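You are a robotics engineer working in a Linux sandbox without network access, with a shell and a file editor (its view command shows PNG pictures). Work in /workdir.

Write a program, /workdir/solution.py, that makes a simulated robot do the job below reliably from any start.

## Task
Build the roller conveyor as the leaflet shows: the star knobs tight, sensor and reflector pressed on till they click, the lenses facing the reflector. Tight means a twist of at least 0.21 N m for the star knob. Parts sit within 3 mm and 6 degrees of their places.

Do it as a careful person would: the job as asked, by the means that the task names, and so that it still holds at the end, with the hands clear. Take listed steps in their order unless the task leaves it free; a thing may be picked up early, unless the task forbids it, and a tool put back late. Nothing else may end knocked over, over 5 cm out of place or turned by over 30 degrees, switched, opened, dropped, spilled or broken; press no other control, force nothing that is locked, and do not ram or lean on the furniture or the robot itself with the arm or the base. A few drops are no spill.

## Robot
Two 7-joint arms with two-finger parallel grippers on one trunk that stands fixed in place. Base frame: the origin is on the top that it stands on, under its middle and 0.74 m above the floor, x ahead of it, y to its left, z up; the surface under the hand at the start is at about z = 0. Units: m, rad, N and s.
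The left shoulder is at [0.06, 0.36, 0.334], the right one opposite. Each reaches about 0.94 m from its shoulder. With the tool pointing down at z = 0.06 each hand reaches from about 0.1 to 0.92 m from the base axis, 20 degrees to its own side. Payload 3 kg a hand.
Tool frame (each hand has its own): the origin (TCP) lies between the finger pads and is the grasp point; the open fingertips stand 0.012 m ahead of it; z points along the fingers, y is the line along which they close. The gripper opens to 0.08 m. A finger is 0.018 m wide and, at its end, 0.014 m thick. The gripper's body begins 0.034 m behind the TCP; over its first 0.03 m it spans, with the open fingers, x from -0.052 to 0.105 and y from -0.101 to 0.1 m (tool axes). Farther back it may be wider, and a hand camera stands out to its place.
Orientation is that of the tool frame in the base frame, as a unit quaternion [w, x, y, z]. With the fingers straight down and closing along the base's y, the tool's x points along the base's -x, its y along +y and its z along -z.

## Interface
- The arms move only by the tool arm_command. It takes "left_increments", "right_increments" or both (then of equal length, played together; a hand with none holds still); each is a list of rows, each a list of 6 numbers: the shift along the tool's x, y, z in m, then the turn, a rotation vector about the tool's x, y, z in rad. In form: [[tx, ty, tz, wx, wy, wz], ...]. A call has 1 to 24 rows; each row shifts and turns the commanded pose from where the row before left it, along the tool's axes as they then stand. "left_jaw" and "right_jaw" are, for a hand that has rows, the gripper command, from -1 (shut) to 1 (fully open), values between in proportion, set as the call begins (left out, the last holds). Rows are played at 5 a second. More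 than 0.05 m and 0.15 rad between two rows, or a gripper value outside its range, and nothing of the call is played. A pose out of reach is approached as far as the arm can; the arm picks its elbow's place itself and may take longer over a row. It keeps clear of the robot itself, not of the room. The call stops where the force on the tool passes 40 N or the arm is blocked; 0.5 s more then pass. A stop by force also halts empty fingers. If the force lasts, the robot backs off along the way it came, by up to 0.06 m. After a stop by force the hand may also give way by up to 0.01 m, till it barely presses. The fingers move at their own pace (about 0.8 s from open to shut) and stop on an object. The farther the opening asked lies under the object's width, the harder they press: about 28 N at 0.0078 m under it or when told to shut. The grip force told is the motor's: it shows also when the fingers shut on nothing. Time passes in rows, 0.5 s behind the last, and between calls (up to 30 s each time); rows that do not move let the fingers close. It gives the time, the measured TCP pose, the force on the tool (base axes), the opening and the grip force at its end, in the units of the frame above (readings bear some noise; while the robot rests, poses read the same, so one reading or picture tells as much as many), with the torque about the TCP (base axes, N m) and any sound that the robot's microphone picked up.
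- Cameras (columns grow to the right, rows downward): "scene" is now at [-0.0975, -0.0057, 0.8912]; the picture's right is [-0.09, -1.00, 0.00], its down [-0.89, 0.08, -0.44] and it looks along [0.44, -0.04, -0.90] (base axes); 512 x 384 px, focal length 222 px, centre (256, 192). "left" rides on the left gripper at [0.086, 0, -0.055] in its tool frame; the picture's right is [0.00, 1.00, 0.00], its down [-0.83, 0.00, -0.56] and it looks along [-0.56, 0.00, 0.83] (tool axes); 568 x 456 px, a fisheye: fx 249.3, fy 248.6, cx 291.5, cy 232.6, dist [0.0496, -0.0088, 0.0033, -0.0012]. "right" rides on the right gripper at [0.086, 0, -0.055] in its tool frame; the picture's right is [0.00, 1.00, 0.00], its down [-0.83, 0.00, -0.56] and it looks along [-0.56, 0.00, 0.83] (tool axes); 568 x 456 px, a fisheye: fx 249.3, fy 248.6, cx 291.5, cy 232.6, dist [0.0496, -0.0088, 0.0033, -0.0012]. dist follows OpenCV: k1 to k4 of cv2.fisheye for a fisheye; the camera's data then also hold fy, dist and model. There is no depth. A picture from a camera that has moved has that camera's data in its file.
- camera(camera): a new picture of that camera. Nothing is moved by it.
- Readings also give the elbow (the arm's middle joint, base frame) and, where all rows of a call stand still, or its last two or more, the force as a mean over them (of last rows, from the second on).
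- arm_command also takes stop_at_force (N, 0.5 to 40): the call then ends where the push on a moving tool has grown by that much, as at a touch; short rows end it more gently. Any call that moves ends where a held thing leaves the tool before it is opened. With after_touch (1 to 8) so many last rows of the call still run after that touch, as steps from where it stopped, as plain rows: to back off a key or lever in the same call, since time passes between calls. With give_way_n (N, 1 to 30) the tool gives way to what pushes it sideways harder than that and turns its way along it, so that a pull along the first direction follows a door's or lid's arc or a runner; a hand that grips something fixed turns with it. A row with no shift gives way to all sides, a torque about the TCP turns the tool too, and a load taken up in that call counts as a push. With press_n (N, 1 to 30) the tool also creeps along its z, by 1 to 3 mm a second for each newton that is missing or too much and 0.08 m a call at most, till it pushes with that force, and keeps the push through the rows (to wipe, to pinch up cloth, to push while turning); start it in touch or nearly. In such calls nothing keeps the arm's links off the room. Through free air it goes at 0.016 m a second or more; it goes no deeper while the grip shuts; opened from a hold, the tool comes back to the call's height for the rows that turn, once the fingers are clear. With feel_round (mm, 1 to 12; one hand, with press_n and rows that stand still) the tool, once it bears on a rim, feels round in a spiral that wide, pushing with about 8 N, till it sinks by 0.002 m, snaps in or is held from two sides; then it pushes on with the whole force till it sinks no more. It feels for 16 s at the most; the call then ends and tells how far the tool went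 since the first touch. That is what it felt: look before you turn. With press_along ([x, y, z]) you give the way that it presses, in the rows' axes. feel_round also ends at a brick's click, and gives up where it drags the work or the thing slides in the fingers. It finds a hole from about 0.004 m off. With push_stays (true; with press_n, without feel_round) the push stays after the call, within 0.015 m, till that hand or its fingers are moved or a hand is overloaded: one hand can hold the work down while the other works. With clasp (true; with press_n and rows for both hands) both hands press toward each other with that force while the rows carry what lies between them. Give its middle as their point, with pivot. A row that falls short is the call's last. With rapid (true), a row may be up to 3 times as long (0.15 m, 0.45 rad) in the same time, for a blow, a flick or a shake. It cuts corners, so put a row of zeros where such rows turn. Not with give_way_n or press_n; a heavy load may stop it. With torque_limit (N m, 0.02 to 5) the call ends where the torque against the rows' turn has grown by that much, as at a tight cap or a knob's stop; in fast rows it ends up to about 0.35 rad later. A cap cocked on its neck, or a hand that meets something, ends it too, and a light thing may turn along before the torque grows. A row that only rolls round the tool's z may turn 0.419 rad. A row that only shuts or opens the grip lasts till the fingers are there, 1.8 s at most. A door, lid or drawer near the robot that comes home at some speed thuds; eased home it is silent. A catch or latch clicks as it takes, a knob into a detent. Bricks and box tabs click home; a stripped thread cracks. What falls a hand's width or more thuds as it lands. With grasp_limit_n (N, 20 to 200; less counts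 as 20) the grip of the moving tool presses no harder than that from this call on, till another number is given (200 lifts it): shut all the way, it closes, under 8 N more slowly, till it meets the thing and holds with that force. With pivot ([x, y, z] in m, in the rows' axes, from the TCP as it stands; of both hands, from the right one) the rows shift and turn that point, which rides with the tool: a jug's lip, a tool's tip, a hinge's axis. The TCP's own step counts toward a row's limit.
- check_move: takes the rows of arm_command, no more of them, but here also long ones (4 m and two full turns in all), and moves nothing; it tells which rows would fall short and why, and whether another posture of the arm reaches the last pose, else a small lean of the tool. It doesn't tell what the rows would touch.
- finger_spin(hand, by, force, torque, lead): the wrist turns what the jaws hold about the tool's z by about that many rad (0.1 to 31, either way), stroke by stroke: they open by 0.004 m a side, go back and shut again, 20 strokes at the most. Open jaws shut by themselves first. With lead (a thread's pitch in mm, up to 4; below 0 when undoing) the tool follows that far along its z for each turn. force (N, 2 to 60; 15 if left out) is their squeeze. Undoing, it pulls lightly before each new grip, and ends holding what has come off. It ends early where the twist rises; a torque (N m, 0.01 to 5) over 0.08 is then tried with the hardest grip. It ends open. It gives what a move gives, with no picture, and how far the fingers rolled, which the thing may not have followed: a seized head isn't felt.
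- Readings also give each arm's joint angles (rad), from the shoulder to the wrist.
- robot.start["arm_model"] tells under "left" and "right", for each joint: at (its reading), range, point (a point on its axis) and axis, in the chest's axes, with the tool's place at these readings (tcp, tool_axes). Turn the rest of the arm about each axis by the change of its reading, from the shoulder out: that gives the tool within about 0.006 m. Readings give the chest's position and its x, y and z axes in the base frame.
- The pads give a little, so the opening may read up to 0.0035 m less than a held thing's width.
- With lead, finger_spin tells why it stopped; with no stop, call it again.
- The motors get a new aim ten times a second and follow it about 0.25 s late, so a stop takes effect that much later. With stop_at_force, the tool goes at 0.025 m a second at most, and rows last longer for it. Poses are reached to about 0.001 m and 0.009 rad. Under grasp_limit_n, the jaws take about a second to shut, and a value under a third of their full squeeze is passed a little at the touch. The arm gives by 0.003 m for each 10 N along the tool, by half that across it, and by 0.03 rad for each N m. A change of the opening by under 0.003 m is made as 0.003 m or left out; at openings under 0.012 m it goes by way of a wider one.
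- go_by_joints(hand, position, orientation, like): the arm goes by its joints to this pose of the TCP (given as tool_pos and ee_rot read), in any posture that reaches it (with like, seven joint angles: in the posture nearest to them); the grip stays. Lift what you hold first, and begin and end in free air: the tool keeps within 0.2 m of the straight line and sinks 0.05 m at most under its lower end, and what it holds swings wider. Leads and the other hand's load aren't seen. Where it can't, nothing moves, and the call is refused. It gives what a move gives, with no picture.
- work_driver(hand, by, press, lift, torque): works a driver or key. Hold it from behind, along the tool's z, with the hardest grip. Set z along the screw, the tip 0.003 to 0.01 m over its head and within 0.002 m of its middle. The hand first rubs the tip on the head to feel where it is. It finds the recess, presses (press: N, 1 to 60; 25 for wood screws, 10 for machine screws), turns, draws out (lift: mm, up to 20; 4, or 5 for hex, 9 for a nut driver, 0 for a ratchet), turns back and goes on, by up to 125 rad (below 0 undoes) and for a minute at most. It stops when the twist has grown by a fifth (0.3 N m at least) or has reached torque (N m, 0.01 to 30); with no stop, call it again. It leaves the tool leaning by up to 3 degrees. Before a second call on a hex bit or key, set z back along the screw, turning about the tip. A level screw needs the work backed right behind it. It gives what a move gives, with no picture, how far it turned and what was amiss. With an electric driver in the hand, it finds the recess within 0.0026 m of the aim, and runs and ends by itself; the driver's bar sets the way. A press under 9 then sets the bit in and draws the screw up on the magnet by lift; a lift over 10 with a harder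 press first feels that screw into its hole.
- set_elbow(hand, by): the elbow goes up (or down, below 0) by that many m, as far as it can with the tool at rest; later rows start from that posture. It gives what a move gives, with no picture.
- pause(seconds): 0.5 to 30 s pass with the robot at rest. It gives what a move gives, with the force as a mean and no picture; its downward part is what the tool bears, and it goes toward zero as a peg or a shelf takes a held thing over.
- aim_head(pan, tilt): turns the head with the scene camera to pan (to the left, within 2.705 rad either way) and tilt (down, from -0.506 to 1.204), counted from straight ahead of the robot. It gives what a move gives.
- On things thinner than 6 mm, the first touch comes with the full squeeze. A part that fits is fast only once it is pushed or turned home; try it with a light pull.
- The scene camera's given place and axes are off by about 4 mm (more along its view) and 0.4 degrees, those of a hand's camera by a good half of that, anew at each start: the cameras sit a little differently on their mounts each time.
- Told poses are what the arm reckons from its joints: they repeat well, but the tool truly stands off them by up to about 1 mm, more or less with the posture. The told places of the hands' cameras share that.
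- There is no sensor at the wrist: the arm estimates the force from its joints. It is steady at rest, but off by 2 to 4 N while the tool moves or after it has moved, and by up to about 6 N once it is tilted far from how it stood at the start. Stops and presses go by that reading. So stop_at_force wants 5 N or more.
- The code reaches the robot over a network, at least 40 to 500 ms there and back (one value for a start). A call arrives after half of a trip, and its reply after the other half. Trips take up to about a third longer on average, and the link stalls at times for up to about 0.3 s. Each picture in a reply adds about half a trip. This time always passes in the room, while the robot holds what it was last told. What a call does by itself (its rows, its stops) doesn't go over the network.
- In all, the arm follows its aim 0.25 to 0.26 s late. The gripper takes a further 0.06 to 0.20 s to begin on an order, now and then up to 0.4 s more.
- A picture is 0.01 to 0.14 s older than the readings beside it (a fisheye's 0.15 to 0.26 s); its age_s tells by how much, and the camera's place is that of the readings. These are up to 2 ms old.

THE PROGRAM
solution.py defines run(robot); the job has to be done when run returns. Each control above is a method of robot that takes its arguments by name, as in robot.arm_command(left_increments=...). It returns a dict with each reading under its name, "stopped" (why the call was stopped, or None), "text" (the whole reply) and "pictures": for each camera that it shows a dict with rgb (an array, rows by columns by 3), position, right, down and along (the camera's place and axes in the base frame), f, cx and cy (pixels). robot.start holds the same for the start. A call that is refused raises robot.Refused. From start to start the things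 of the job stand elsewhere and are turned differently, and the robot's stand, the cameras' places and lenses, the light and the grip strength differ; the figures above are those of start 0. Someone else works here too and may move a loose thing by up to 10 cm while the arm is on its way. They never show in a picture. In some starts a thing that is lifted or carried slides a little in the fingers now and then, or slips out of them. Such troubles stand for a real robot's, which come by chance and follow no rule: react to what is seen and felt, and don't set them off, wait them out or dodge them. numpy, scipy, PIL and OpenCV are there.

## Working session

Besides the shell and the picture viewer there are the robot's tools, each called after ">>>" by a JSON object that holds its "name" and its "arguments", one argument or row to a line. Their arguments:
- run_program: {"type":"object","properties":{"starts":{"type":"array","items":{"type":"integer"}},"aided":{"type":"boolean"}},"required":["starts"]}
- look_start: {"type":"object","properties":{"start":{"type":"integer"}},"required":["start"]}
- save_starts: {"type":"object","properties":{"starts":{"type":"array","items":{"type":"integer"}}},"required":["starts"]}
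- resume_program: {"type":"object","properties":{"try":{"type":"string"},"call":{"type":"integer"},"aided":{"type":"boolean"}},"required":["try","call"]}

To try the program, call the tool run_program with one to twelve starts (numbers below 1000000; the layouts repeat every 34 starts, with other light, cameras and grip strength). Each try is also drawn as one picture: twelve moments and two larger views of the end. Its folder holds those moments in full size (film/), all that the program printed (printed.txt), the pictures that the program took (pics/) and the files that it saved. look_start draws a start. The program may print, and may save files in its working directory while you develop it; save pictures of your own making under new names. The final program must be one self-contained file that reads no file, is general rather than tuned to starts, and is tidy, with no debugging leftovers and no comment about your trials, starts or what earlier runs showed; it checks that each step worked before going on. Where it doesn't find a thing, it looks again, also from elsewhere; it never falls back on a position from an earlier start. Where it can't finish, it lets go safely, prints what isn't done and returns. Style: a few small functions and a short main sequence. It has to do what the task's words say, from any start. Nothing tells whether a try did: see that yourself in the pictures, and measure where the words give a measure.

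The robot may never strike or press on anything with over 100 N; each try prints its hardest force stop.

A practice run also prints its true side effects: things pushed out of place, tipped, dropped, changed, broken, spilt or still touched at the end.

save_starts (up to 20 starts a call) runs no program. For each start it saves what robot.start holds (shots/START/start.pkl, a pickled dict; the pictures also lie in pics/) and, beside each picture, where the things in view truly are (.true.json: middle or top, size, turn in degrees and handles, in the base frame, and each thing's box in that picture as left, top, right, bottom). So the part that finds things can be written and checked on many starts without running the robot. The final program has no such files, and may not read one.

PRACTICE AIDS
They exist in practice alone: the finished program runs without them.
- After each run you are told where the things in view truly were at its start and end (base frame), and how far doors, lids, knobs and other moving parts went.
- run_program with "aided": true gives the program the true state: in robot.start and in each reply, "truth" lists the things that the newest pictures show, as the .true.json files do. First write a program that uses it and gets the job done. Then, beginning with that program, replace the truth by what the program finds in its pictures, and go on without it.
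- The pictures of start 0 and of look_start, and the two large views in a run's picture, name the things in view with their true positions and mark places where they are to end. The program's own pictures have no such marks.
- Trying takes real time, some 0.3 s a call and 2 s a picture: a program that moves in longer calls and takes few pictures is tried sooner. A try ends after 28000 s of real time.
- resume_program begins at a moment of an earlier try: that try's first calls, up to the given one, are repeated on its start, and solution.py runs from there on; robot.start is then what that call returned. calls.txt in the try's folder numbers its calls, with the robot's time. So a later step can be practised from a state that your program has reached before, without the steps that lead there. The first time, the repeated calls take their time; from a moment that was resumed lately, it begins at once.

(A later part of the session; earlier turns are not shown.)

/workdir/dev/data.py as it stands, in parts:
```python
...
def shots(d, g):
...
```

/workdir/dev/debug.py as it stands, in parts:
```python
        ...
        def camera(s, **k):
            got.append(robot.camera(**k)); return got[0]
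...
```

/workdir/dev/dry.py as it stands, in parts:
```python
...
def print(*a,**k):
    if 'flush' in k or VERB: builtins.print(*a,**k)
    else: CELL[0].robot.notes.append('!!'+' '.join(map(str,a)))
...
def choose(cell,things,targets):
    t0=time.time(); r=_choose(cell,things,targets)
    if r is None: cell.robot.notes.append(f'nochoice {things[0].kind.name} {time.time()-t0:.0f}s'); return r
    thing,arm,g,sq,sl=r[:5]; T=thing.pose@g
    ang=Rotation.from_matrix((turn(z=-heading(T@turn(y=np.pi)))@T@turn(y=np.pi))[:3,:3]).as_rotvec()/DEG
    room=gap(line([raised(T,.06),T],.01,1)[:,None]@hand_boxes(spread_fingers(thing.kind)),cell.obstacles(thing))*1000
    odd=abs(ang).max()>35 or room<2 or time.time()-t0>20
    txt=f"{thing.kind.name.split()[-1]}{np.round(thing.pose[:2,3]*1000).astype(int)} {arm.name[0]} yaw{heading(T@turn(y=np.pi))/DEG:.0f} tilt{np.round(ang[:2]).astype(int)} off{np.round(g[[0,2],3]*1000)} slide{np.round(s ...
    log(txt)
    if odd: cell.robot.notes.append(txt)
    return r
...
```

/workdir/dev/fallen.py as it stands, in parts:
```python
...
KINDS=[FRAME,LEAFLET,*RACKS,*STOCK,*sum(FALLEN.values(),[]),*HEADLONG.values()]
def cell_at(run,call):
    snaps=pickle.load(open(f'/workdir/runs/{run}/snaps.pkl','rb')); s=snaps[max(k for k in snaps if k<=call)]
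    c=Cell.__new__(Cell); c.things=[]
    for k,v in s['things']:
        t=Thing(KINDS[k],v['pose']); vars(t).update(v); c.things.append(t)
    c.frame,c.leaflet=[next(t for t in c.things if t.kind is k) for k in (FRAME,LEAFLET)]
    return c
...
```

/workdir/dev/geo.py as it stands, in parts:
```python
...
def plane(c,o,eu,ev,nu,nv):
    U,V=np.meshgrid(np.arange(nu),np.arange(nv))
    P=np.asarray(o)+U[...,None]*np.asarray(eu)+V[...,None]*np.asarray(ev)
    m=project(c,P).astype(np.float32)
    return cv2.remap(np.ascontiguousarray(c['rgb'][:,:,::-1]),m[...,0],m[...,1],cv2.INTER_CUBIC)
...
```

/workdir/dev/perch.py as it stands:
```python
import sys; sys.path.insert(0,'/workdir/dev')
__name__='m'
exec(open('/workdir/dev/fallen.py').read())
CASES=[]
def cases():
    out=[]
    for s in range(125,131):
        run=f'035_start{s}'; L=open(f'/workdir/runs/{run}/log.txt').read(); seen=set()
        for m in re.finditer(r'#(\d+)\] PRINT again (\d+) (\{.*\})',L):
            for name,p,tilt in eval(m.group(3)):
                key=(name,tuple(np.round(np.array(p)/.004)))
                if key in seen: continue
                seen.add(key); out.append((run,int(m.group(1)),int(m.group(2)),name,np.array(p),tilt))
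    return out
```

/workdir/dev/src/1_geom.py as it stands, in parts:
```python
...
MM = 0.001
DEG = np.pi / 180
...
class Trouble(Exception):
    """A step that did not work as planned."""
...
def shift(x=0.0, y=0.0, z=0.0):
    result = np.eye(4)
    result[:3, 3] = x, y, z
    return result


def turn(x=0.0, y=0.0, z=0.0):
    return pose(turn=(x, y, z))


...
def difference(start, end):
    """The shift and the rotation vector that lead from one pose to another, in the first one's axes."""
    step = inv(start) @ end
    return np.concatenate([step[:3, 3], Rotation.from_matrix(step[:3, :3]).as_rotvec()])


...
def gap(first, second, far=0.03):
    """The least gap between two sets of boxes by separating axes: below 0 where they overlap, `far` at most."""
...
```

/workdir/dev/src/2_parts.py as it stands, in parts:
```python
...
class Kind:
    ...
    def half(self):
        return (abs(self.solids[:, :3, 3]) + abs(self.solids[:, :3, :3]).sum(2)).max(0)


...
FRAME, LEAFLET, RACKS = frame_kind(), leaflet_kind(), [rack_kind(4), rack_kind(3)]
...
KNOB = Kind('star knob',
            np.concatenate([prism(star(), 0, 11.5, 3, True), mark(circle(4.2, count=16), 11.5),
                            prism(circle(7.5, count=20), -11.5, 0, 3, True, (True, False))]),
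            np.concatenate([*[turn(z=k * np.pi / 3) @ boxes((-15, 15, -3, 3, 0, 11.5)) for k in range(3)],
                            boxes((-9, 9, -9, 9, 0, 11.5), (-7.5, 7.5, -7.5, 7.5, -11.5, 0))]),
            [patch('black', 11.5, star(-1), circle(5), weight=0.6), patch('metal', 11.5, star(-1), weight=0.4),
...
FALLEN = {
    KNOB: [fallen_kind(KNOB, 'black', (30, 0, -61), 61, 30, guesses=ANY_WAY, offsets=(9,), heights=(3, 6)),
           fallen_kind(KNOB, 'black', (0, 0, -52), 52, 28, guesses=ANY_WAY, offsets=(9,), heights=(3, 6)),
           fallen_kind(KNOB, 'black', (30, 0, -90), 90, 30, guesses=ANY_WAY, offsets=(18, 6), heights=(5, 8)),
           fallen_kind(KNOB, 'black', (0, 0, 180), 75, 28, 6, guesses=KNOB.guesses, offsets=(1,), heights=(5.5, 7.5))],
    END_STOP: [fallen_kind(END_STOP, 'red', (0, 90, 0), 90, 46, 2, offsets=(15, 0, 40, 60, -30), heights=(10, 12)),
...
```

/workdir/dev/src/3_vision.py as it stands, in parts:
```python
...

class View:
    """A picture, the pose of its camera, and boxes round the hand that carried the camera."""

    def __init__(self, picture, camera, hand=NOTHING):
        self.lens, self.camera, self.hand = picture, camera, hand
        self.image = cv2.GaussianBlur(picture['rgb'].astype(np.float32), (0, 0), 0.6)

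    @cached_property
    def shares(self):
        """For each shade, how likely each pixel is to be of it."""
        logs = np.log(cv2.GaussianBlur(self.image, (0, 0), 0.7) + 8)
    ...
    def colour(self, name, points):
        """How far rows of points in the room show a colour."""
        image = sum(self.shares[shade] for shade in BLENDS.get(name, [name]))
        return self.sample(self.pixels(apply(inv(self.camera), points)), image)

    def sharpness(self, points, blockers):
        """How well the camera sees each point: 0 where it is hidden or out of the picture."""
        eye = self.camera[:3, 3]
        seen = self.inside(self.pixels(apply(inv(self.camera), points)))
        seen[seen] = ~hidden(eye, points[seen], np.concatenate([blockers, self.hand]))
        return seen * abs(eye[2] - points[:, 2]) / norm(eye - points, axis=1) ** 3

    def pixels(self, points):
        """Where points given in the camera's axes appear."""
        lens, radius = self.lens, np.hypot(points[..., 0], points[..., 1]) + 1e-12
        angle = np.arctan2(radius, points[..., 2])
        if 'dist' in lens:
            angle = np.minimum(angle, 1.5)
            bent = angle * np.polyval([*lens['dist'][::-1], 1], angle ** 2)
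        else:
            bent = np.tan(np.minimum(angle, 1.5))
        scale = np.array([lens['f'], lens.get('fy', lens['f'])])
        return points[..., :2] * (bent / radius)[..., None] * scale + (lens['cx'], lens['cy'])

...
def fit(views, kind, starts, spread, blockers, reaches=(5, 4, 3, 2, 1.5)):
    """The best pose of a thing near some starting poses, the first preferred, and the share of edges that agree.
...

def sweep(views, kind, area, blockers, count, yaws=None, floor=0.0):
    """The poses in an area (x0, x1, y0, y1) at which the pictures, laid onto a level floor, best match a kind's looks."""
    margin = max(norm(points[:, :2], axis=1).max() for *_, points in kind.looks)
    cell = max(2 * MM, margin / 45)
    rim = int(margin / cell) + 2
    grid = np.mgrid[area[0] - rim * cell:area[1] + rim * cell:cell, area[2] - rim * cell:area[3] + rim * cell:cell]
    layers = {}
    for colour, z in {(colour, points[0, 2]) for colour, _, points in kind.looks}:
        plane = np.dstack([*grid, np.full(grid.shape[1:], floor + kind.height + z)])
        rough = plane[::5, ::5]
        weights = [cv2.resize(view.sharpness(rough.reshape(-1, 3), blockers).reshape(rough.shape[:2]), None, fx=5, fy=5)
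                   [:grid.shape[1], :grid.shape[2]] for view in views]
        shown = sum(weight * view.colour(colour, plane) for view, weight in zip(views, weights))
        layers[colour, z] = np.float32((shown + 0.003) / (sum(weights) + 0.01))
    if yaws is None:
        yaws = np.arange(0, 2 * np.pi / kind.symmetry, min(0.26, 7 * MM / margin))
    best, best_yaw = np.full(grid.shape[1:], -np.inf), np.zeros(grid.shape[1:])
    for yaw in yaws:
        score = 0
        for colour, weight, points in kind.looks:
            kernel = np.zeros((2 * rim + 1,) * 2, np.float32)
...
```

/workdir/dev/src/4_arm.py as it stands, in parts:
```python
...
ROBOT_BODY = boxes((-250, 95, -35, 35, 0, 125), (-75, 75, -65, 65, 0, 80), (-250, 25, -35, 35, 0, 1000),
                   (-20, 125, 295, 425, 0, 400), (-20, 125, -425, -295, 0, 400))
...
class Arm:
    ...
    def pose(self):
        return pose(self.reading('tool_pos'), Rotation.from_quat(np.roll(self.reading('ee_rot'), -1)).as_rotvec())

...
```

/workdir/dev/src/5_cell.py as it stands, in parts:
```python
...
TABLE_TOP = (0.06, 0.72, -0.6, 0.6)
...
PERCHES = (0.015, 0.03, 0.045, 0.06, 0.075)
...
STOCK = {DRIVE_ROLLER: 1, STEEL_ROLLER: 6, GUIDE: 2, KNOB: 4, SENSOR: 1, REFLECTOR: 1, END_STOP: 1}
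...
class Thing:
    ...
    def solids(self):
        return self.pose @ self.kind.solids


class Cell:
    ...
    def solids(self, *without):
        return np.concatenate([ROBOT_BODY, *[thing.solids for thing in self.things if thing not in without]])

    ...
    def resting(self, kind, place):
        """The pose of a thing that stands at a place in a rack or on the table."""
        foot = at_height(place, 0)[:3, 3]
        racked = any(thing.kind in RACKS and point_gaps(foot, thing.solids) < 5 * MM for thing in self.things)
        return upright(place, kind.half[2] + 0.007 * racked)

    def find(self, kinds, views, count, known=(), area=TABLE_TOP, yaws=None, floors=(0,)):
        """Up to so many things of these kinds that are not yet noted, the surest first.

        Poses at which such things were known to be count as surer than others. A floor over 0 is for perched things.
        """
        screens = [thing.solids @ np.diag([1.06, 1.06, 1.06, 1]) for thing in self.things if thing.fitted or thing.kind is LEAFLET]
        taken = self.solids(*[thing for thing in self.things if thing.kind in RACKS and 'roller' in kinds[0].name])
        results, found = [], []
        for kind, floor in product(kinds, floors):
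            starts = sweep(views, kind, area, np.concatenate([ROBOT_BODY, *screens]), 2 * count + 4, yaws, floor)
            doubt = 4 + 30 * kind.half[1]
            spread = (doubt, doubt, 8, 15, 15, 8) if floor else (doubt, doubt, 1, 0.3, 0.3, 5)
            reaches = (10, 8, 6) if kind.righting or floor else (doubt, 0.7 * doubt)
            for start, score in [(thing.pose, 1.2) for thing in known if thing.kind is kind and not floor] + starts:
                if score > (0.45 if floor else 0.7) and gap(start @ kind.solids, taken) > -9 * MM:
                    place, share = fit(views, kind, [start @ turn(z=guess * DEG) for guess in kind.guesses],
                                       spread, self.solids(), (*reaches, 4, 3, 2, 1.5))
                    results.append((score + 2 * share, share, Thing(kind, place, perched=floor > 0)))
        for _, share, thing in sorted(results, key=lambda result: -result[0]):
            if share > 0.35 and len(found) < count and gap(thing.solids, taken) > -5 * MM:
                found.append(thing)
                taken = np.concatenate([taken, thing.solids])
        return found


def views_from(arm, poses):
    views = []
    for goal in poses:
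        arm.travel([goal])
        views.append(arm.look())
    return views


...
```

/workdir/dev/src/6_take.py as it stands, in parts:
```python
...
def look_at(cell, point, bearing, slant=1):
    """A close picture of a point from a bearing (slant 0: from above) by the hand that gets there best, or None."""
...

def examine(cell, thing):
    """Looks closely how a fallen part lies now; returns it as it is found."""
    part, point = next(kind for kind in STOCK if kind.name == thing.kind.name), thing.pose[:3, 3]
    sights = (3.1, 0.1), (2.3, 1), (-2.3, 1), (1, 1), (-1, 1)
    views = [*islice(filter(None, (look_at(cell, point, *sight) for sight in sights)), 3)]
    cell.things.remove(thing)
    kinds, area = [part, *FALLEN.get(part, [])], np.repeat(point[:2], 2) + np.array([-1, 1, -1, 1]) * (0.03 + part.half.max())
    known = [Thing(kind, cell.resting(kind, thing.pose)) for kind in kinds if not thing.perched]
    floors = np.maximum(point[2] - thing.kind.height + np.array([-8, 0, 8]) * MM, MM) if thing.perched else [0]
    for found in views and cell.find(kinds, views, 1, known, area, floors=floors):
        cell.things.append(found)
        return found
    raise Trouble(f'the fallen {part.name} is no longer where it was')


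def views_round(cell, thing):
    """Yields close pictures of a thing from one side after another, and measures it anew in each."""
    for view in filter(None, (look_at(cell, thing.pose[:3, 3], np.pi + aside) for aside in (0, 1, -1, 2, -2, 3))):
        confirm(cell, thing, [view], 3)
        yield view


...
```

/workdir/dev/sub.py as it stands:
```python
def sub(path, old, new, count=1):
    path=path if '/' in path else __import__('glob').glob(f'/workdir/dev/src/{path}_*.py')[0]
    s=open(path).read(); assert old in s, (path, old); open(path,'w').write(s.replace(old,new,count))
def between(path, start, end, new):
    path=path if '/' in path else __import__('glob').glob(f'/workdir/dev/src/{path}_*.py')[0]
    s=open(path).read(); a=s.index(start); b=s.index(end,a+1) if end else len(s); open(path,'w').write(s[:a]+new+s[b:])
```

View /workdir/v/a.png

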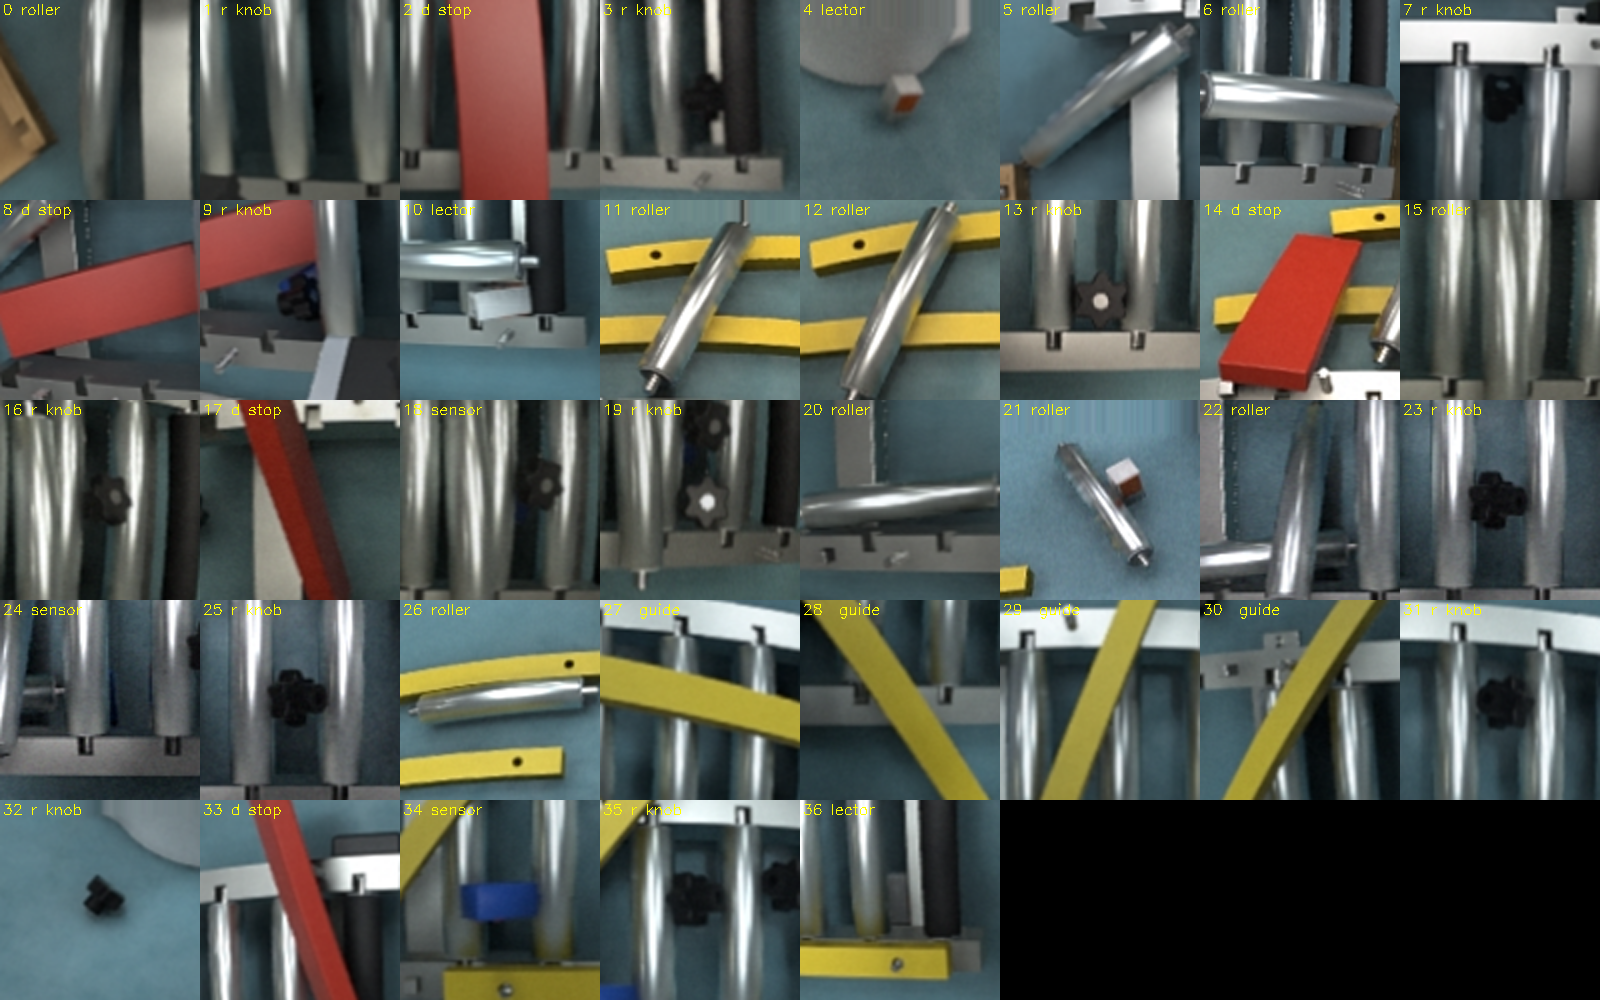

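```bash
cd /workdir; cat >> dev/perch.py <<'E'
PART={k.name:k for k in STOCK}
SKIP={1,4,7,9,12,18,21,24,25,26,32,36}
def setup(case,V):
    run,call,n,name,p,tilt=case; c=cell_at(run,call+3)
    T=[u for v in V[n:n+5] for u in v.truth or []]
    c.things=[t for t in c.things if t.kind.name not in PART or t.fitted or
              (norm(t.pose[:3,3]-p)>.03 or t.kind.name!=name) and any(u['name']==t.kind.name and norm(t.pose[:3,3]-u['centre'])<.006 for u in T)]
    return c,T
def each(only=None,part=(0,1)):
    cache={}
    for i,case in enumerate(cases()):
        if i in SKIP or (only and i not in only) or i%part[1]!=part[0]: continue
        if case[0] not in cache: cache={case[0]:shots('/workdir/runs/'+case[0],globals())[0]}
        V=cache[case[0]]; c,T=setup(case,V)
        yield i,case,c,V[case[2]:case[2]+4],T,V
E
cat > /tmp/e1.py <<'E'
exec(open('/workdir/dev/perch.py').read())
for i,(run,call,n,name,p,tilt),c,W,T,V in each(part=(int(sys.argv[1]),2)):
    k=PART[name]; t0=time.time()
    screens=[t.solids@np.diag([1.06,1.06,1.06,1]) for t in c.things if t.fitted or t.kind is LEAFLET]
    S=[(s,P,kk,f) for kk in [k,*FALLEN.get(k,[])] for f in (0,*PERCHES) for P,s in sweep(W,kk,TABLE_TOP,np.concatenate([ROBOT_BODY,*screens]),8,None,f) if gap(P@kk.solids,c.solids())>-9*MM]
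    S.sort(key=lambda e:-e[0]); hit=[j for j,e in enumerate(S) if norm(e[1][:3,3]-p)<.02]
    F=c.find([k,*FALLEN.get(k,[])],W,2,floors=PERCHES)
    print(i,name[-6:],f'best {S[0][0]:.2f}',hit and f'rank {hit[0]} {S[hit[0]][0]:.2f}','found',[int(norm(t.pose[:3,3]-p)*1e3) for t in F],f'{time.time()-t0:.0f}s',flush=True)
E
export OMP_NUM_THREADS=1; (python3 /tmp/e1.py 0 > /tmp/o0 2>&1 & python3 /tmp/e1.py 1 > /tmp/o1 2>&1; wait); sort -n /tmp/o0 /tmp/o1
```

```text
Still running in the background as job /tmp/bash_jobs.1000/bfceb108d4c1 (pid 11862).
```

```bash
sort -n /tmp/o0 /tmp/o1
```

```text
0 roller best 1.07 rank 24 0.89 found [317] 16s
2 d stop best 0.87 rank 0 0.87 found [1, 108] 41s
3 r knob best 0.94 rank 6 0.85 found [420, 330] 98s
5 roller best 1.07 rank 24 0.84 found [197, 147] 16s
6 roller best 0.96 [] found [220, 157] 15s
8 d stop best 0.94 rank 1 0.93 found [4] 43s
10 lector best 0.97 [] found [383, 257] 48s
11 roller best 0.99 rank 18 0.90 found [0, 336] 16s
13 r knob best 1.07 rank 18 0.88 found [0, 355] 105s
14 d stop best 0.99 [] found [] 44s
15 roller best 0.98 [] found [92] 17s
16 r knob best 0.90 rank 20 0.78 found [375, 360] 105s
17 d stop best 1.04 [] found [66] 42s
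19 r knob best 0.92 rank 17 0.79 found [410, 408] 98s
20 roller best 1.10 rank 26 0.86 found [483, 9] 16s
22 roller best 0.94 [] found [144, 236] 17s
23 r knob best 1.03 rank 5 0.92 found [313, 309] 109s
27  guide best 0.96 rank 2 0.92 found [101, 1] 13s
28  guide best 0.96 rank 0 0.96 found [2, 98] 12s
29  guide best 0.83 rank 0 0.83 found [2, 88] 11s
30  guide best 0.96 rank 0 0.96 found [0] 11s
34 sensor best 1.01 rank 0 1.01 found [723, 29] 40s
```

```bash
cd /workdir; kill -- -$(cat /tmp/bash_jobs.1000/bfceb108d4c1/pid) 2>/dev/null; cat > /tmp/e2.py <<'E'
exec(open('/workdir/dev/perch.py').read())
out={}
for i,(run,call,n,name,p,tilt),c,W,T,V in each(part=(int(sys.argv[1]),2)):
    k=PART[name]; t0=time.time(); x,y=c.frame.pose[:2,3]; area=(x-.18,x+.12,y-.24,y+.24)
    screens=[t.solids@np.diag([1.06,1.06,1.06,1]) for t in c.things if t.fitted or t.kind is LEAFLET]
    S=[(s,P,kk,f) for kk in [k,*FALLEN.get(k,[])] for f in PERCHES for P,s in sweep(W,kk,area,np.concatenate([ROBOT_BODY,*screens]),6,None,f) if gap(P@kk.solids,c.solids())>-12*MM and s>.45]
    S.sort(key=lambda e:-e[0]); hit=[j for j,e in enumerate(S) if norm(e[1][:3,3]-p)<.02]
    R=[]
    for s,P,kk,f in S[:24]:
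        d=4+30*kk.half[1]
        Q,sh=fit(W,kk,[P@turn(z=g*DEG) for g in list(kk.guesses)[::2]],(d,d,8,15,15,8),c.solids(),(10,8,6,4,3,2,1.5))
        R.append((s,sh,gap(Q@kk.solids,c.solids()),norm(Q[:3,3]-p),Q,KINDS.index(kk)))
    out[i]=R
    R=sorted((r for r in R if r[2]>-5*MM),key=lambda r:-r[1])
    tr=[r for r in R if r[3]<.008][:1]; fa=[r for r in R if r[3]>.02][:1]
    f=lambda r:r and f's{r[0][0]:.2f} sh{r[0][1]:.2f} gap{r[0][2]*1e3:.0f} d{r[0][3]*1e3:.0f}'
    print(i,name[-6:],len(S),hit[:1],'TRUE',f(tr),'FALSE',f(fa),fa and (fa[0][4][:3,3]*1e3).round(),f'{time.time()-t0:.0f}s',flush=True)
pickle.dump(out,open(f'/tmp/R{sys.argv[1]}.pkl','wb'))
E
export OMP_NUM_THREADS=1; (python3 /tmp/e2.py 0 > /tmp/o0 2>&1 & python3 /tmp/e2.py 1 > /tmp/o1 2>&1; wait); sort -n /tmp/o0 /tmp/o1
```

```text
0 roller 16 [] TRUE [] FALSE s0.93 sh0.27 gap-3 d178 [337.  11.  79.] 3s
2 d stop 20 [1] TRUE s0.87 sh0.82 gap-1 d1 FALSE s0.57 sh0.37 gap-1 d96 [410.  39. -16.] 7s
3 r knob 136 [1] TRUE s0.81 sh0.40 gap-3 d1 FALSE s0.80 sh0.55 gap5 d29 [451. 192.  81.] 12s
5 roller 21 [18] TRUE [] FALSE s0.96 sh0.36 gap-5 d188 [333.  39.  76.] 3s
6 roller 20 [] TRUE [] FALSE s0.90 sh0.34 gap-5 d158 [472. -11.  91.] 3s
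8 d stop 35 [1] TRUE s0.92 sh0.72 gap-5 d4 FALSE s0.82 sh0.35 gap-4 d33 [426. -64.  57.] 7s
10 lector 71 [] TRUE [] FALSE s0.89 sh0.69 gap2 d78 [437. 121.  27.] 7s
11 roller 18 [16] TRUE s0.87 sh0.63 gap15 d0 FALSE s0.95 sh0.32 gap-1 d243 [473.  12.  82.] 3s
13 r knob 141 [0] TRUE s0.88 sh0.63 gap-3 d1 FALSE s0.80 sh0.53 gap1 d148 [454. 194.  74.] 10s
14 d stop 17 [12] TRUE [] FALSE s0.45 sh0.31 gap-2 d39 [277. -61.  78.] 7s
15 roller 19 [] TRUE [] FALSE s0.88 sh0.37 gap14 d92 [401.  11.  94.] 3s
16 r knob 142 [17] TRUE [] FALSE s0.75 sh0.55 gap0 d39 [425. 131.  27.] 12s
17 d stop 18 [] TRUE [] FALSE s0.98 sh0.38 gap-1 d64 [373. -73. 121.] 7s
19 r knob 141 [14] TRUE [] FALSE s0.78 sh0.57 gap3 d55 [452. 194.  80.] 11s
20 roller 19 [16] TRUE [] FALSE s0.70 sh0.38 gap9 d83 [ 532. -195.   44.] 3s
22 roller 19 [] TRUE [] FALSE s0.72 sh0.41 gap-1 d137 [ 537. -197.   35.] 3s
23 r knob 135 [0] TRUE s0.89 sh0.54 gap-4 d2 FALSE s0.82 sh0.49 gap-3 d114 [ 462. -109.   31.] 13s
27  guide 9 [2] TRUE s0.92 sh0.66 gap0 d1 FALSE s0.95 sh0.67 gap-1 d102 [381.  71.  82.] 3s
28  guide 9 [2] TRUE s0.92 sh0.66 gap0 d1 FALSE s0.95 sh0.67 gap-1 d102 [381.  71.  82.] 4s
29  guide 5 [1] TRUE s0.83 sh0.44 gap3 d2 FALSE s0.77 sh0.36 gap-3 d72 [345. -32.  12.] 3s
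30  guide 5 [0] TRUE s0.97 sh0.50 gap-2 d0 FALSE [] [] 3s
31 r knob 139 [] TRUE [] FALSE s0.81 sh0.44 gap1 d314 [376.  50.  78.] 12s
33 d stop 26 [7] TRUE s0.72 sh0.44 gap-0 d6 FALSE s0.47 sh0.39 gap11 d24 [347. 166.  99.] 7s
34 sensor 15 [1] TRUE s0.91 sh0.68 gap-4 d2 FALSE s0.98 sh0.53 gap-1 d28 [439. -56.  38.] 6s
35 r knob 140 [4] TRUE s0.91 sh0.31 gap-3 d2 FALSE s0.92 sh0.44 gap-2 d51 [376.  46.  68.] 12s
```

```bash
cd /workdir; cp -r dev/src dev/src_bak11; cat > /tmp/ed.py <<'E'
from sub import *
sub('3','''    """The poses in an area (x0, x1, y0, y1) at which the pictures, laid onto a level floor, best match a kind's looks."""
''','''    """The poses in an area (x0, x1, y0, y1) at which the pictures, laid onto a level floor, best match a kind's looks.

    Over a raised floor a pixel tells nothing where a blocker lies behind, as that may have the same colour.
    """
''')
between('3','''        rough = plane[::5, ::5]
''','''        shown = sum(''','''        weights = [view.weights(plane, blockers, floor > 0) for view in views]
''')
sub('3','''    def pixels(self, points):''','''    def weights(self, plane, blockers, through):
        """The sharpness over a grid of points, or of the table behind them."""
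        eye, step = self.camera[:3, 3], 2 if through else 5
        rough = plane[step // 2::step, step // 2::step]
        points = eye + (rough - eye) * (eye[2] / (eye[2] - rough[..., 2:]) if through else 1)
        return cv2.resize(self.sharpness(points.reshape(-1, 3), blockers).reshape(rough.shape[:2]), plane.shape[1::-1])

    def pixels(self, points):''')
E
PYTHONPATH=dev python3 /tmp/ed.py; cat dev/sub.py; grep -n "weights" dev/src/3_vision.py | tail -4
export OMP_NUM_THREADS=1; sed -i 's/and s>.45\]/and s>.35]/' /tmp/e2.py; (python3 /tmp/e2.py 0 > /tmp/o0 2>&1 & python3 /tmp/e2.py 1 > /tmp/o1 2>&1; wait); sort -n /tmp/o0 /tmp/o1
```

```text
def sub(path, old, new, count=1):
    path=path if '/' in path else __import__('glob').glob(f'/workdir/dev/src/{path}_*.py')[0]
    s=open(path).read(); assert old in s, (path, old); open(path,'w').write(s.replace(old,new,count))
def between(path, start, end, new):
    path=path if '/' in path else __import__('glob').glob(f'/workdir/dev/src/{path}_*.py')[0]
    s=open(path).read(); a=s.index(start); b=s.index(end,a+1) if end else len(s); open(path,'w').write(s[:a]+new+s[b:])
130:                                    rates.T @ (weights * miss) + values)
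166:        weights = [view.weights(plane, blockers, floor > 0) for view in views]
167:        shown = sum(weight * view.colour(colour, plane) for view, weight in zip(views, weights))
168:        layers[colour, z] = np.float32((shown + 0.003) / (sum(weights) + 0.01))
0 roller 18 [] TRUE [] FALSE s0.70 sh0.38 gap2 d58 [ 413. -114.   76.] 5s
2 d stop 53 [10] TRUE [] FALSE s0.63 sh0.33 gap-0 d30 [421.  66.  93.] 14s
3 r knob 143 [1] TRUE [] FALSE s0.71 sh0.48 gap-4 d91 [354. 142.  61.] 24s
5 roller 24 [0] TRUE [] FALSE s0.64 sh0.34 gap0 d37 [ 405. -162.   42.] 5s
6 roller 17 [10] TRUE [] FALSE s0.51 sh0.42 gap-5 d49 [436. 130.  29.] 5s
8 d stop 54 [1] TRUE s0.94 sh0.72 gap-4 d4 FALSE s0.61 sh0.30 gap9 d265 [374. 155. 148.] 14s
10 lector 83 [] TRUE [] FALSE s0.86 sh0.64 gap25 d107 [441. 103.   1.] 12s
11 roller 23 [0] TRUE s0.88 sh0.63 gap15 d0 FALSE s0.57 sh0.36 gap19 d174 [297. 153.  98.] 5s
13 r knob 142 [4] TRUE s0.84 sh0.62 gap-3 d1 FALSE s0.75 sh0.60 gap-1 d43 [458.  28.  19.] 22s
14 d stop 47 [] TRUE [] FALSE s0.47 sh0.34 gap-5 d105 [344. -20.  93.] 14s
15 roller 17 [5] TRUE [] FALSE s0.50 sh0.46 gap-0 d42 [388. 104.  79.] 5s
16 r knob 145 [16] TRUE [] FALSE s0.73 sh0.38 gap4 d292 [ 390. -152.   45.] 21s
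17 d stop 44 [] TRUE [] FALSE s0.61 sh0.31 gap5 d92 [354.  -7. 105.] 13s
19 r knob 148 [13] TRUE [] FALSE s0.79 sh0.62 gap10 d61 [412. 131.  17.] 20s
20 roller 21 [0] TRUE [] FALSE s0.51 sh0.40 gap-5 d255 [423.  81.  73.] 5s
22 roller 18 [] TRUE [] FALSE s0.65 sh0.41 gap1 d57 [ 454. -155.   78.] 5s
23 r knob 149 [0] TRUE s0.86 sh0.40 gap-3 d5 FALSE s0.82 sh0.56 gap-2 d125 [ 463. -117.   15.] 22s
27  guide 14 [3] TRUE s0.77 sh0.67 gap-1 d2 FALSE s0.74 sh0.54 gap1 d34 [377.  36.  84.] 5s
28  guide 14 [] TRUE [] FALSE s0.77 sh0.67 gap-1 d102 [381.  71.  82.] 4s
29  guide 9 [0] TRUE s0.75 sh0.45 gap4 d4 FALSE s0.67 sh0.38 gap-0 d88 [315. -21.  14.] 4s
30  guide 11 [0] TRUE s0.89 sh0.55 gap-2 d1 FALSE s0.45 sh0.00 gap-2 d186 [512.  29.  23.] 4s
31 r knob 146 [0] TRUE s0.89 sh0.33 gap-5 d3 FALSE s0.90 sh0.44 gap12 d194 [324. 229.  87.] 24s
33 d stop 49 [5] TRUE s0.81 sh0.39 gap-0 d8 FALSE s0.48 sh0.39 gap11 d24 [347. 167.  99.] 14s
34 sensor 68 [0] TRUE s0.99 sh0.52 gap-5 d1 FALSE s0.99 sh0.66 gap-3 d29 [440. -50.  36.] 13s
35 r knob 146 [0] TRUE s0.93 sh0.37 gap-4 d4 FALSE s0.94 sh0.54 gap-3 d26 [384.  -9.  35.] 24s
```

```bash
cd /workdir; PYTHONPATH=dev python3 - <<'E'
from sub import *
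sub('3',"view.weights(plane, blockers, floor > 0)","view.weights(plane, blockers, floor > 0 and colour in ('steel', 'white', 'pale'))")
E
cat > /tmp/e3.py <<'E'
exec(open('/workdir/dev/perch.py').read())
for i,(run,call,n,name,p,tilt),c,W,T,V in each(only={0,5,6,15,20,22,14,17}):
    k=PART[name]; u=min((u for u in T if u['name']==name),key=lambda u:norm(p-u['centre']))
    if name=='end stop': k=FALLEN[k][0] if i==14 else k
    best=max((fit(W,k,[shift(*p)@turn(z=u['yaw']*DEG)@turn(y=a*DEG)@turn(x=b*DEG)],(2,2,2,8,8,3),c.solids(),(6,4,3,2,1.5)) for a in (-30,-15,0,15,30) for b in ((0,) if 'roller' in name else (-30,0,30))),key=lambda r:r[1])
    Q=best[0]; print(i,name,'share %.2f'%best[1],'d %.0f'%(norm(Q[:3,3]-p)*1e3),'slope %.0f'%(np.arcsin(Q[2,0])/DEG),'roll %.0f'%(np.arcsin(Q[2,1])/DEG),'gap %.1f'%(gap(Q@k.solids,c.solids())*1e3))
    x,y=c.frame.pose[:2,3]; area=(x-.18,x+.12,y-.24,y+.24)
    screens=[t.solids@np.diag([1.06,1.06,1.06,1]) for t in c.things if t.fitted or t.kind is LEAFLET]
    S=[(s,P,f) for f in PERCHES for P,s in sweep(W,k,area,np.concatenate([ROBOT_BODY,*screens]),6,None,f)]
    S.sort(key=lambda e:-e[0])
    for j,(s,P,f) in [(j,e) for j,e in enumerate(S) if norm(e[1][:3,3]-p)<.04][:3]:
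        R,sh=fit(W,k,[P@turn(y=a*DEG) for a in (0,-20,20)],(5,5,8,15,15,8),c.solids(),(10,8,6,4,3,2,1.5))
        print('   ',j,'%.2f'%s,difference(Q,P)[:3]*1e3,'gap0 %.0f'%(gap(P@k.solids,c.solids())*1e3),'->%.2f'%sh,difference(Q,R)[:3]*1e3)
E
OMP_NUM_THREADS=1 python3 /tmp/e3.py
```

```text
0 steel roller share 0.60 d 1 slope -12 roll -4 gap -7.4
    0 0.87 [-8.9  0.7  8. ] gap0 -15 ->0.42 [-10.2  -1.9   2.9]
    1 0.83 [-3.1  6.6 25.1] gap0 -13 ->0.42 [-10.8   9.8  29.2]
5 steel roller share 0.56 d 0 slope -17 roll 6 gap -1.2
    0 0.89 [-8.3  2.3  3.1] gap0 -4 ->0.45 [ 0.1 -0.8  0.4]
    1 0.78 [-15.2   7.5  16.2] gap0 -7 ->0.35 [-14.3   1.    6. ]
    20 0.57 [-25.8   5.6  28.8] gap0 -9 ->0.29 [-20.7   8.3  31.1]
6 steel roller share 0.52 d 4 slope 6 roll 5 gap -7.9
    2 0.65 [ 7.1  0.5 -9.5] gap0 -12 ->0.46 [  6.7   1.5 -29.6]
    3 0.63 [ 8.2  1.  20.6] gap0 17 ->0.44 [0.1 0.1 4.1]
    4 0.62 [30.1 -1.1 18.5] gap0 17 ->0.42 [31.5  0.6 17.6]
14 end stop share 0.77 d 1 slope -29 roll -0 gap 0.9
    0 0.75 [-4.3  6.6 -9.3] gap0 -22 ->0.42 [  1.9   5.2 -10.2]
    1 0.72 [ 12.7  13.  -16.9] gap0 -7 ->0.40 [  8.5  10.2 -19.6]
    2 0.72 [-21.9   4.2  -2. ] gap0 -15 ->0.35 [-18.1   1.3  -1.7]
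15 steel roller share 0.46 d 4 slope -18 roll 0 gap -3.7
    0 0.72 [17.6 -0.4 -8.3] gap0 -15 ->0.44 [13.7 -1.3 -3.6]
    3 0.63 [ 28.1   5.3 -20.7] gap0 -10 ->0.48 [ 20.7   3.6 -24.3]
    4 0.56 [13.  -0.2  6. ] gap0 -4 ->0.39 [11.7 -2.2  5.5]
17 end stop share 0.15 d 5 slope 14 roll 28 gap 9.2
    0 0.87 [ 0.2 -1.4 -3.5] gap0 -31 ->0.82 [4.1 3.7 0.9]
    1 0.84 [ 1.6  4.6 10.5] gap0 -16 ->0.82 [4.1 3.7 0.8]
    2 0.79 [ 5.4 11.6 23.2] gap0 -4 ->0.40 [ 5.2 15.9 14. ]
20 steel roller share 0.48 d 1 slope 15 roll 5 gap -1.2
    0 0.89 [13.   0.3  3.4] gap0 -0 ->0.40 [20.8  7.1 -7.1]
    1 0.83 [-0.7 -1.  22.8] gap0 4 ->0.42 [ 0.8 -0.   7.4]
22 steel roller share 0.57 d 1 slope 29 roll 1 gap -24.9
```

```bash
cd /workdir; cat > /tmp/e4.py <<'E'
src=open('/workdir/dev/perch.py').read(); exec(src)
if sys.argv[1]=='1':
    s=open('/workdir/dev/src/3_vision.py').read(); exec(s[s.index('def sweep'):].replace("('steel', 'white', 'pale')","('steel', 'white', 'pale', 'black')"))
for i,(run,call,n,name,p,tilt),c,W,T,V in each():
    k=PART[name]
    if sys.argv[1]=='1' and k is not KNOB: continue
    screens=np.concatenate([ROBOT_BODY,*[t.solids@np.diag([1.06,1.06,1.06,1]) for t in c.things if t.fitted or t.kind is LEAFLET]]); o=[]
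    for f in (0.03,0.05):
        S=sweep(W,k,(.12,.62,-.5,.5),screens,8,None,f); hit=[j for j,e in enumerate(S) if norm(e[0][:2,3]-p[:2])<.035]
        o.append(f'{hit[0]} {S[hit[0]][1]:.2f}' if hit else '-')
        if not hit or hit[0]: o.append(f'({S[0][1]:.2f} {(S[0][0][:2,3]*1e3).round()})')
    print(i,sys.argv[1],name[-6:],*o,flush=True)
E
export OMP_NUM_THREADS=1; (python3 /tmp/e4.py 0 > /tmp/o0 2>&1 & python3 /tmp/e4.py 1 > /tmp/o1 2>&1; wait); sort -n /tmp/o0 /tmp/o1
```

```text
0 0 roller 2 0.82 (1.00 [464. 384.]) 2 0.72 (0.90 [460. 374.])
2 0 d stop 0 0.82 0 0.75
3 0 r knob 4 0.56 (0.74 [596. 354.]) - (0.69 [582. 350.])
3 1 r knob 7 0.52 (0.74 [596. 354.]) - (0.70 [582. 350.])
5 0 roller 4 0.79 (1.01 [ 520. -252.]) - (0.94 [ 512. -242.])
6 0 roller 2 0.52 (0.79 [ 582. -482.]) 0 0.68
8 0 d stop 0 0.70 - (0.67 [400. -48.])
10 0 lector - (0.69 [434. 148.]) - (0.78 [ 522. -436.])
11 0 roller 1 0.67 (0.79 [ 594. -480.]) 0 0.69
13 0 r knob 2 0.76 (1.07 [190. 290.]) 1 0.83 (1.02 [202. 290.])
13 1 r knob 3 0.70 (1.07 [190. 290.]) 3 0.70 (1.02 [202. 290.])
14 0 d stop 0 0.52 1 0.47 (0.48 [322. -88.])
15 0 roller 3 0.70 (0.84 [ 354. -330.]) 7 0.63 (0.69 [ 356. -322.])
16 0 r knob - (0.83 [ 388. -150.]) - (0.88 [ 390. -142.])
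16 1 r knob 6 0.55 (0.89 [ 386. -150.]) 7 0.59 (0.95 [ 390. -142.])
17 0 d stop 0 0.86 0 0.82
19 0 r knob - (0.83 [ 386. -152.]) - (0.87 [ 390. -142.])
19 1 r knob 4 0.56 (0.88 [ 386. -152.]) 6 0.57 (0.95 [ 390. -142.])
20 0 roller 3 0.82 (1.01 [ 462. -396.]) 6 0.71 (0.89 [ 496. -386.])
22 0 roller - (0.68 [ 452. -170.]) - (0.70 [618. 428.])
23 0 r knob 1 0.71 (0.73 [ 228. -220.]) 0 0.72
23 1 r knob 1 0.69 (0.72 [ 228. -220.]) 2 0.68 (0.74 [376. 124.])
27 0  guide 1 0.60 (0.70 [378.  76.]) 1 0.91 (0.91 [381.  83.])
28 0  guide 0 0.70 0 0.91
29 0  guide 0 0.72 0 0.87
30 0  guide 0 0.62 0 0.93
31 0 r knob 3 0.67 (0.79 [ 370. -194.]) 2 0.72 (0.78 [206. 282.])
31 1 r knob 0 0.80 - (0.78 [206. 282.])
33 0 d stop 0 0.71 0 0.77
34 0 sensor 0 0.95 0 0.88
35 0 r knob 2 0.72 (0.77 [194. 282.]) 2 0.71 (0.78 [206. 280.])
35 1 r knob 2 0.71 (0.78 [194. 282.]) 2 0.67 (0.78 [206. 280.])
```

```bash
cd /workdir; cat > /tmp/ed.py <<'E'
from sub import *
sub('3',"floor > 0 and colour in ('steel', 'white', 'pale')","floor > 0 and colour in PLAIN")
sub('3','''

class View:''','''PLAIN = ('steel', 'white', 'pale', 'black')  # colours that other things have too


class View:''')
sub('3','''    Over a raised floor a pixel tells nothing where a blocker lies behind, as that may have the same colour.
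''','''    Over a raised floor a plain colour tells nothing where a blocker lies behind.
''')
between('5','    def find(self','\n\ndef views_from','''    def hints(self, kind, views, count, area, yaws=None, floors=(0,)):
        """Things of a kind as the pictures' colours suggest them, as (score, thing); over a raised floor, perched."""
        found = []
        for floor in floors:
            screens = [thing.solids @ np.diag([1.06, 1.06, 1.06, 1]) for thing in self.things
                       if thing.fitted or thing.kind is LEAFLET or floor and thing.kind not in RACKS]
            found += [(score, Thing(kind, place, perched=floor > 0)) for place, score
                      in sweep(views, kind, area, np.concatenate([ROBOT_BODY, *screens]), count, yaws, floor)]
        return sorted((hint for hint in found if hint[0] > (0.5 if hint[1].perched else 0.7)), key=lambda hint: -hint[0])[:count]

    def measured(self, hint, views):
        """A hinted thing fitted to the pictures' edges, and the share of its edges that agree."""
        kind, doubt = hint.kind, 4 + 30 * hint.kind.half[1]
        starts = [hint.pose @ turn(z=guess * DEG) @ turn(y=slope * DEG)
                  for guess in kind.guesses for slope in ((0, -25, 25) if hint.perched else (0,))]
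        spread = (doubt, doubt, 8, 15, 15, 8) if hint.perched else (doubt, doubt, 1, 0.3, 0.3, 5)
        reaches = (10, 8, 6) if kind.righting or hint.perched else (doubt, 0.7 * doubt)
        place, share = fit(views, kind, starts, spread, self.solids(), (*reaches, 4, 3, 2, 1.5))
        return Thing(kind, place, perched=hint.perched), share

    def find(self, kinds, views, count, known=(), area=TABLE_TOP, yaws=None, perches=()):
        """Up to so many things of these kinds that are not yet noted, the surest first; known ones count as surer."""
        def free(thing, overlap):
            return gap(thing.solids, taken) > -overlap * (1 + thing.perched)

        taken = self.solids(*[thing for thing in self.things if thing.kind in RACKS and 'roller' in kinds[0].name])
        hints, results, found = [(1.2, thing) for thing in known if thing.kind in kinds], [], []
        for kind in kinds:
            hints += self.hints(kind, views, 2 * count + 4, area, yaws) + self.hints(kind, views, 3, area, yaws, perches)
        for score, hint in hints:
            if hint.perched or free(hint, 9 * MM):
                thing, share = self.measured(hint, views)
                results.append((score + 2 * share - 0.2 * thing.perched, share, thing))
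        for _, share, thing in sorted(results, key=lambda result: -result[0]):
            if share > 0.35 + 0.07 * thing.perched and len(found) < count and free(thing, 5 * MM):
                found.append(thing)
                taken = np.concatenate([taken, thing.solids])
        return found
''')
between('6','def examine','\n\ndef views_round','''def examine(cell, thing):
    """Looks closely how a part that has fallen lies now; returns it as it is found."""
    part, point = next(kind for kind in STOCK if kind.name == thing.kind.name), thing.pose[:3, 3]
    sights = (3.1, 0.1), (2.3, 1), (-2.3, 1), (1, 1), (-1, 1)
    views = [*islice(filter(None, (look_at(cell, point, *sight) for sight in sights)), 3)]
    cell.things.remove(thing)
    kinds, area = [part, *FALLEN.get(part, [])], np.repeat(point[:2], 2) + np.array([-1, 1, -1, 1]) * (0.03 + part.half.max())
    known = [Thing(kind, cell.resting(kind, thing.pose)) for kind in kinds if not thing.perched]
    for found in views and cell.find(kinds, views, 1, known, area, perches=PERCHES * thing.perched):
        cell.things.append(found)
        return found
    raise Trouble(f'the fallen {part.name} is no longer where it was')
''')
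E
PYTHONPATH=dev python3 /tmp/ed.py; grep -n "PRINT examined" runs/035_start1*/log.txt | cut -c1-140 | sed 's|runs/035_start||;s|/log.txt:[0-9]*:||'
```

```text
125[ 693.8 #387] PRINT examined 97 star knob 90 True [432.1   19.62  12.21][16.21  4.06 38.25] (array([437.,  17.
125[ 716.5 #396] PRINT examined 100 star knob 75 True [436.58  17.23  11.35][-1.32 -0.49 13.24] (array([437.,  17
125[ 832.1 #445] PRINT examined 111 end stop 90 True [441.29  65.29  71.24][12.82 -0.74  6.71] (array([442.,  65.
125[ 846.4 #454] PRINT examined 114 end stop 90 True [441.19  65.27  71.27][12.95 -0.76  6.66] (array([442.,  65.
125[1232.8 #634] PRINT examined 153 reflector 90 True [607.16 483.66  78.64][  -0.37   -5.86 -160.08] []
126[ 854.3 #460] PRINT examined 114 star knob 90 True [354.22 138.38  70.28][ 1.89 -0.59  0.52] []
126[ 886.7 #475] PRINT examined 117 star knob 90 True [353.93 141.41  76.99][-5.75  0.34  0.35] []
126[1065.0 #568] PRINT examined 137 end stop 90 True [429.3  -72.58  25.91][-11.66  11.56 101.26] (array([428., -
126[1078.6 #577] PRINT examined 140 end stop 90 True [428.77 -72.47  26.67][-11.47  10.98 101.69] (array([428., -
129[ 268.9 #166] PRINT examined 41 steel roller 0 True [ 521.59 -217.29   32.91][-8.67 -4.38 81.92] []
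130[ 701.1 #414] PRINT examined 101 side guide 0 True [383.03  70.83  82.19][-5.52 -0.06 83.61] (array([383.,  70
130[ 842.5 #488] PRINT examined 121 side guide 0 True [477.4   41.84  70.9 ][-5.58  2.05 38.2 ] (array([477.,  42
130[1072.3 #610] PRINT examined 152 side guide 0 True [351.83 -51.4   75.57][  3.45  16.3  142.4 ] (array([351., 
130[1414.0 #794] PRINT examined 186 end stop 0 True [343.76 181.5   83.55][-32.66   4.72  17.72] (array([348., 18
130[1738.7 #970] PRINT examined 225 reflector 90 True [ 694.84 -191.88   79.66][  3.24  11.69 -80.95] []
130[1741.6 #973] PRINT examined 226 reflector 90 True [ 744.17 -240.84   72.11][-51.11 -10.99  73.83] []
```

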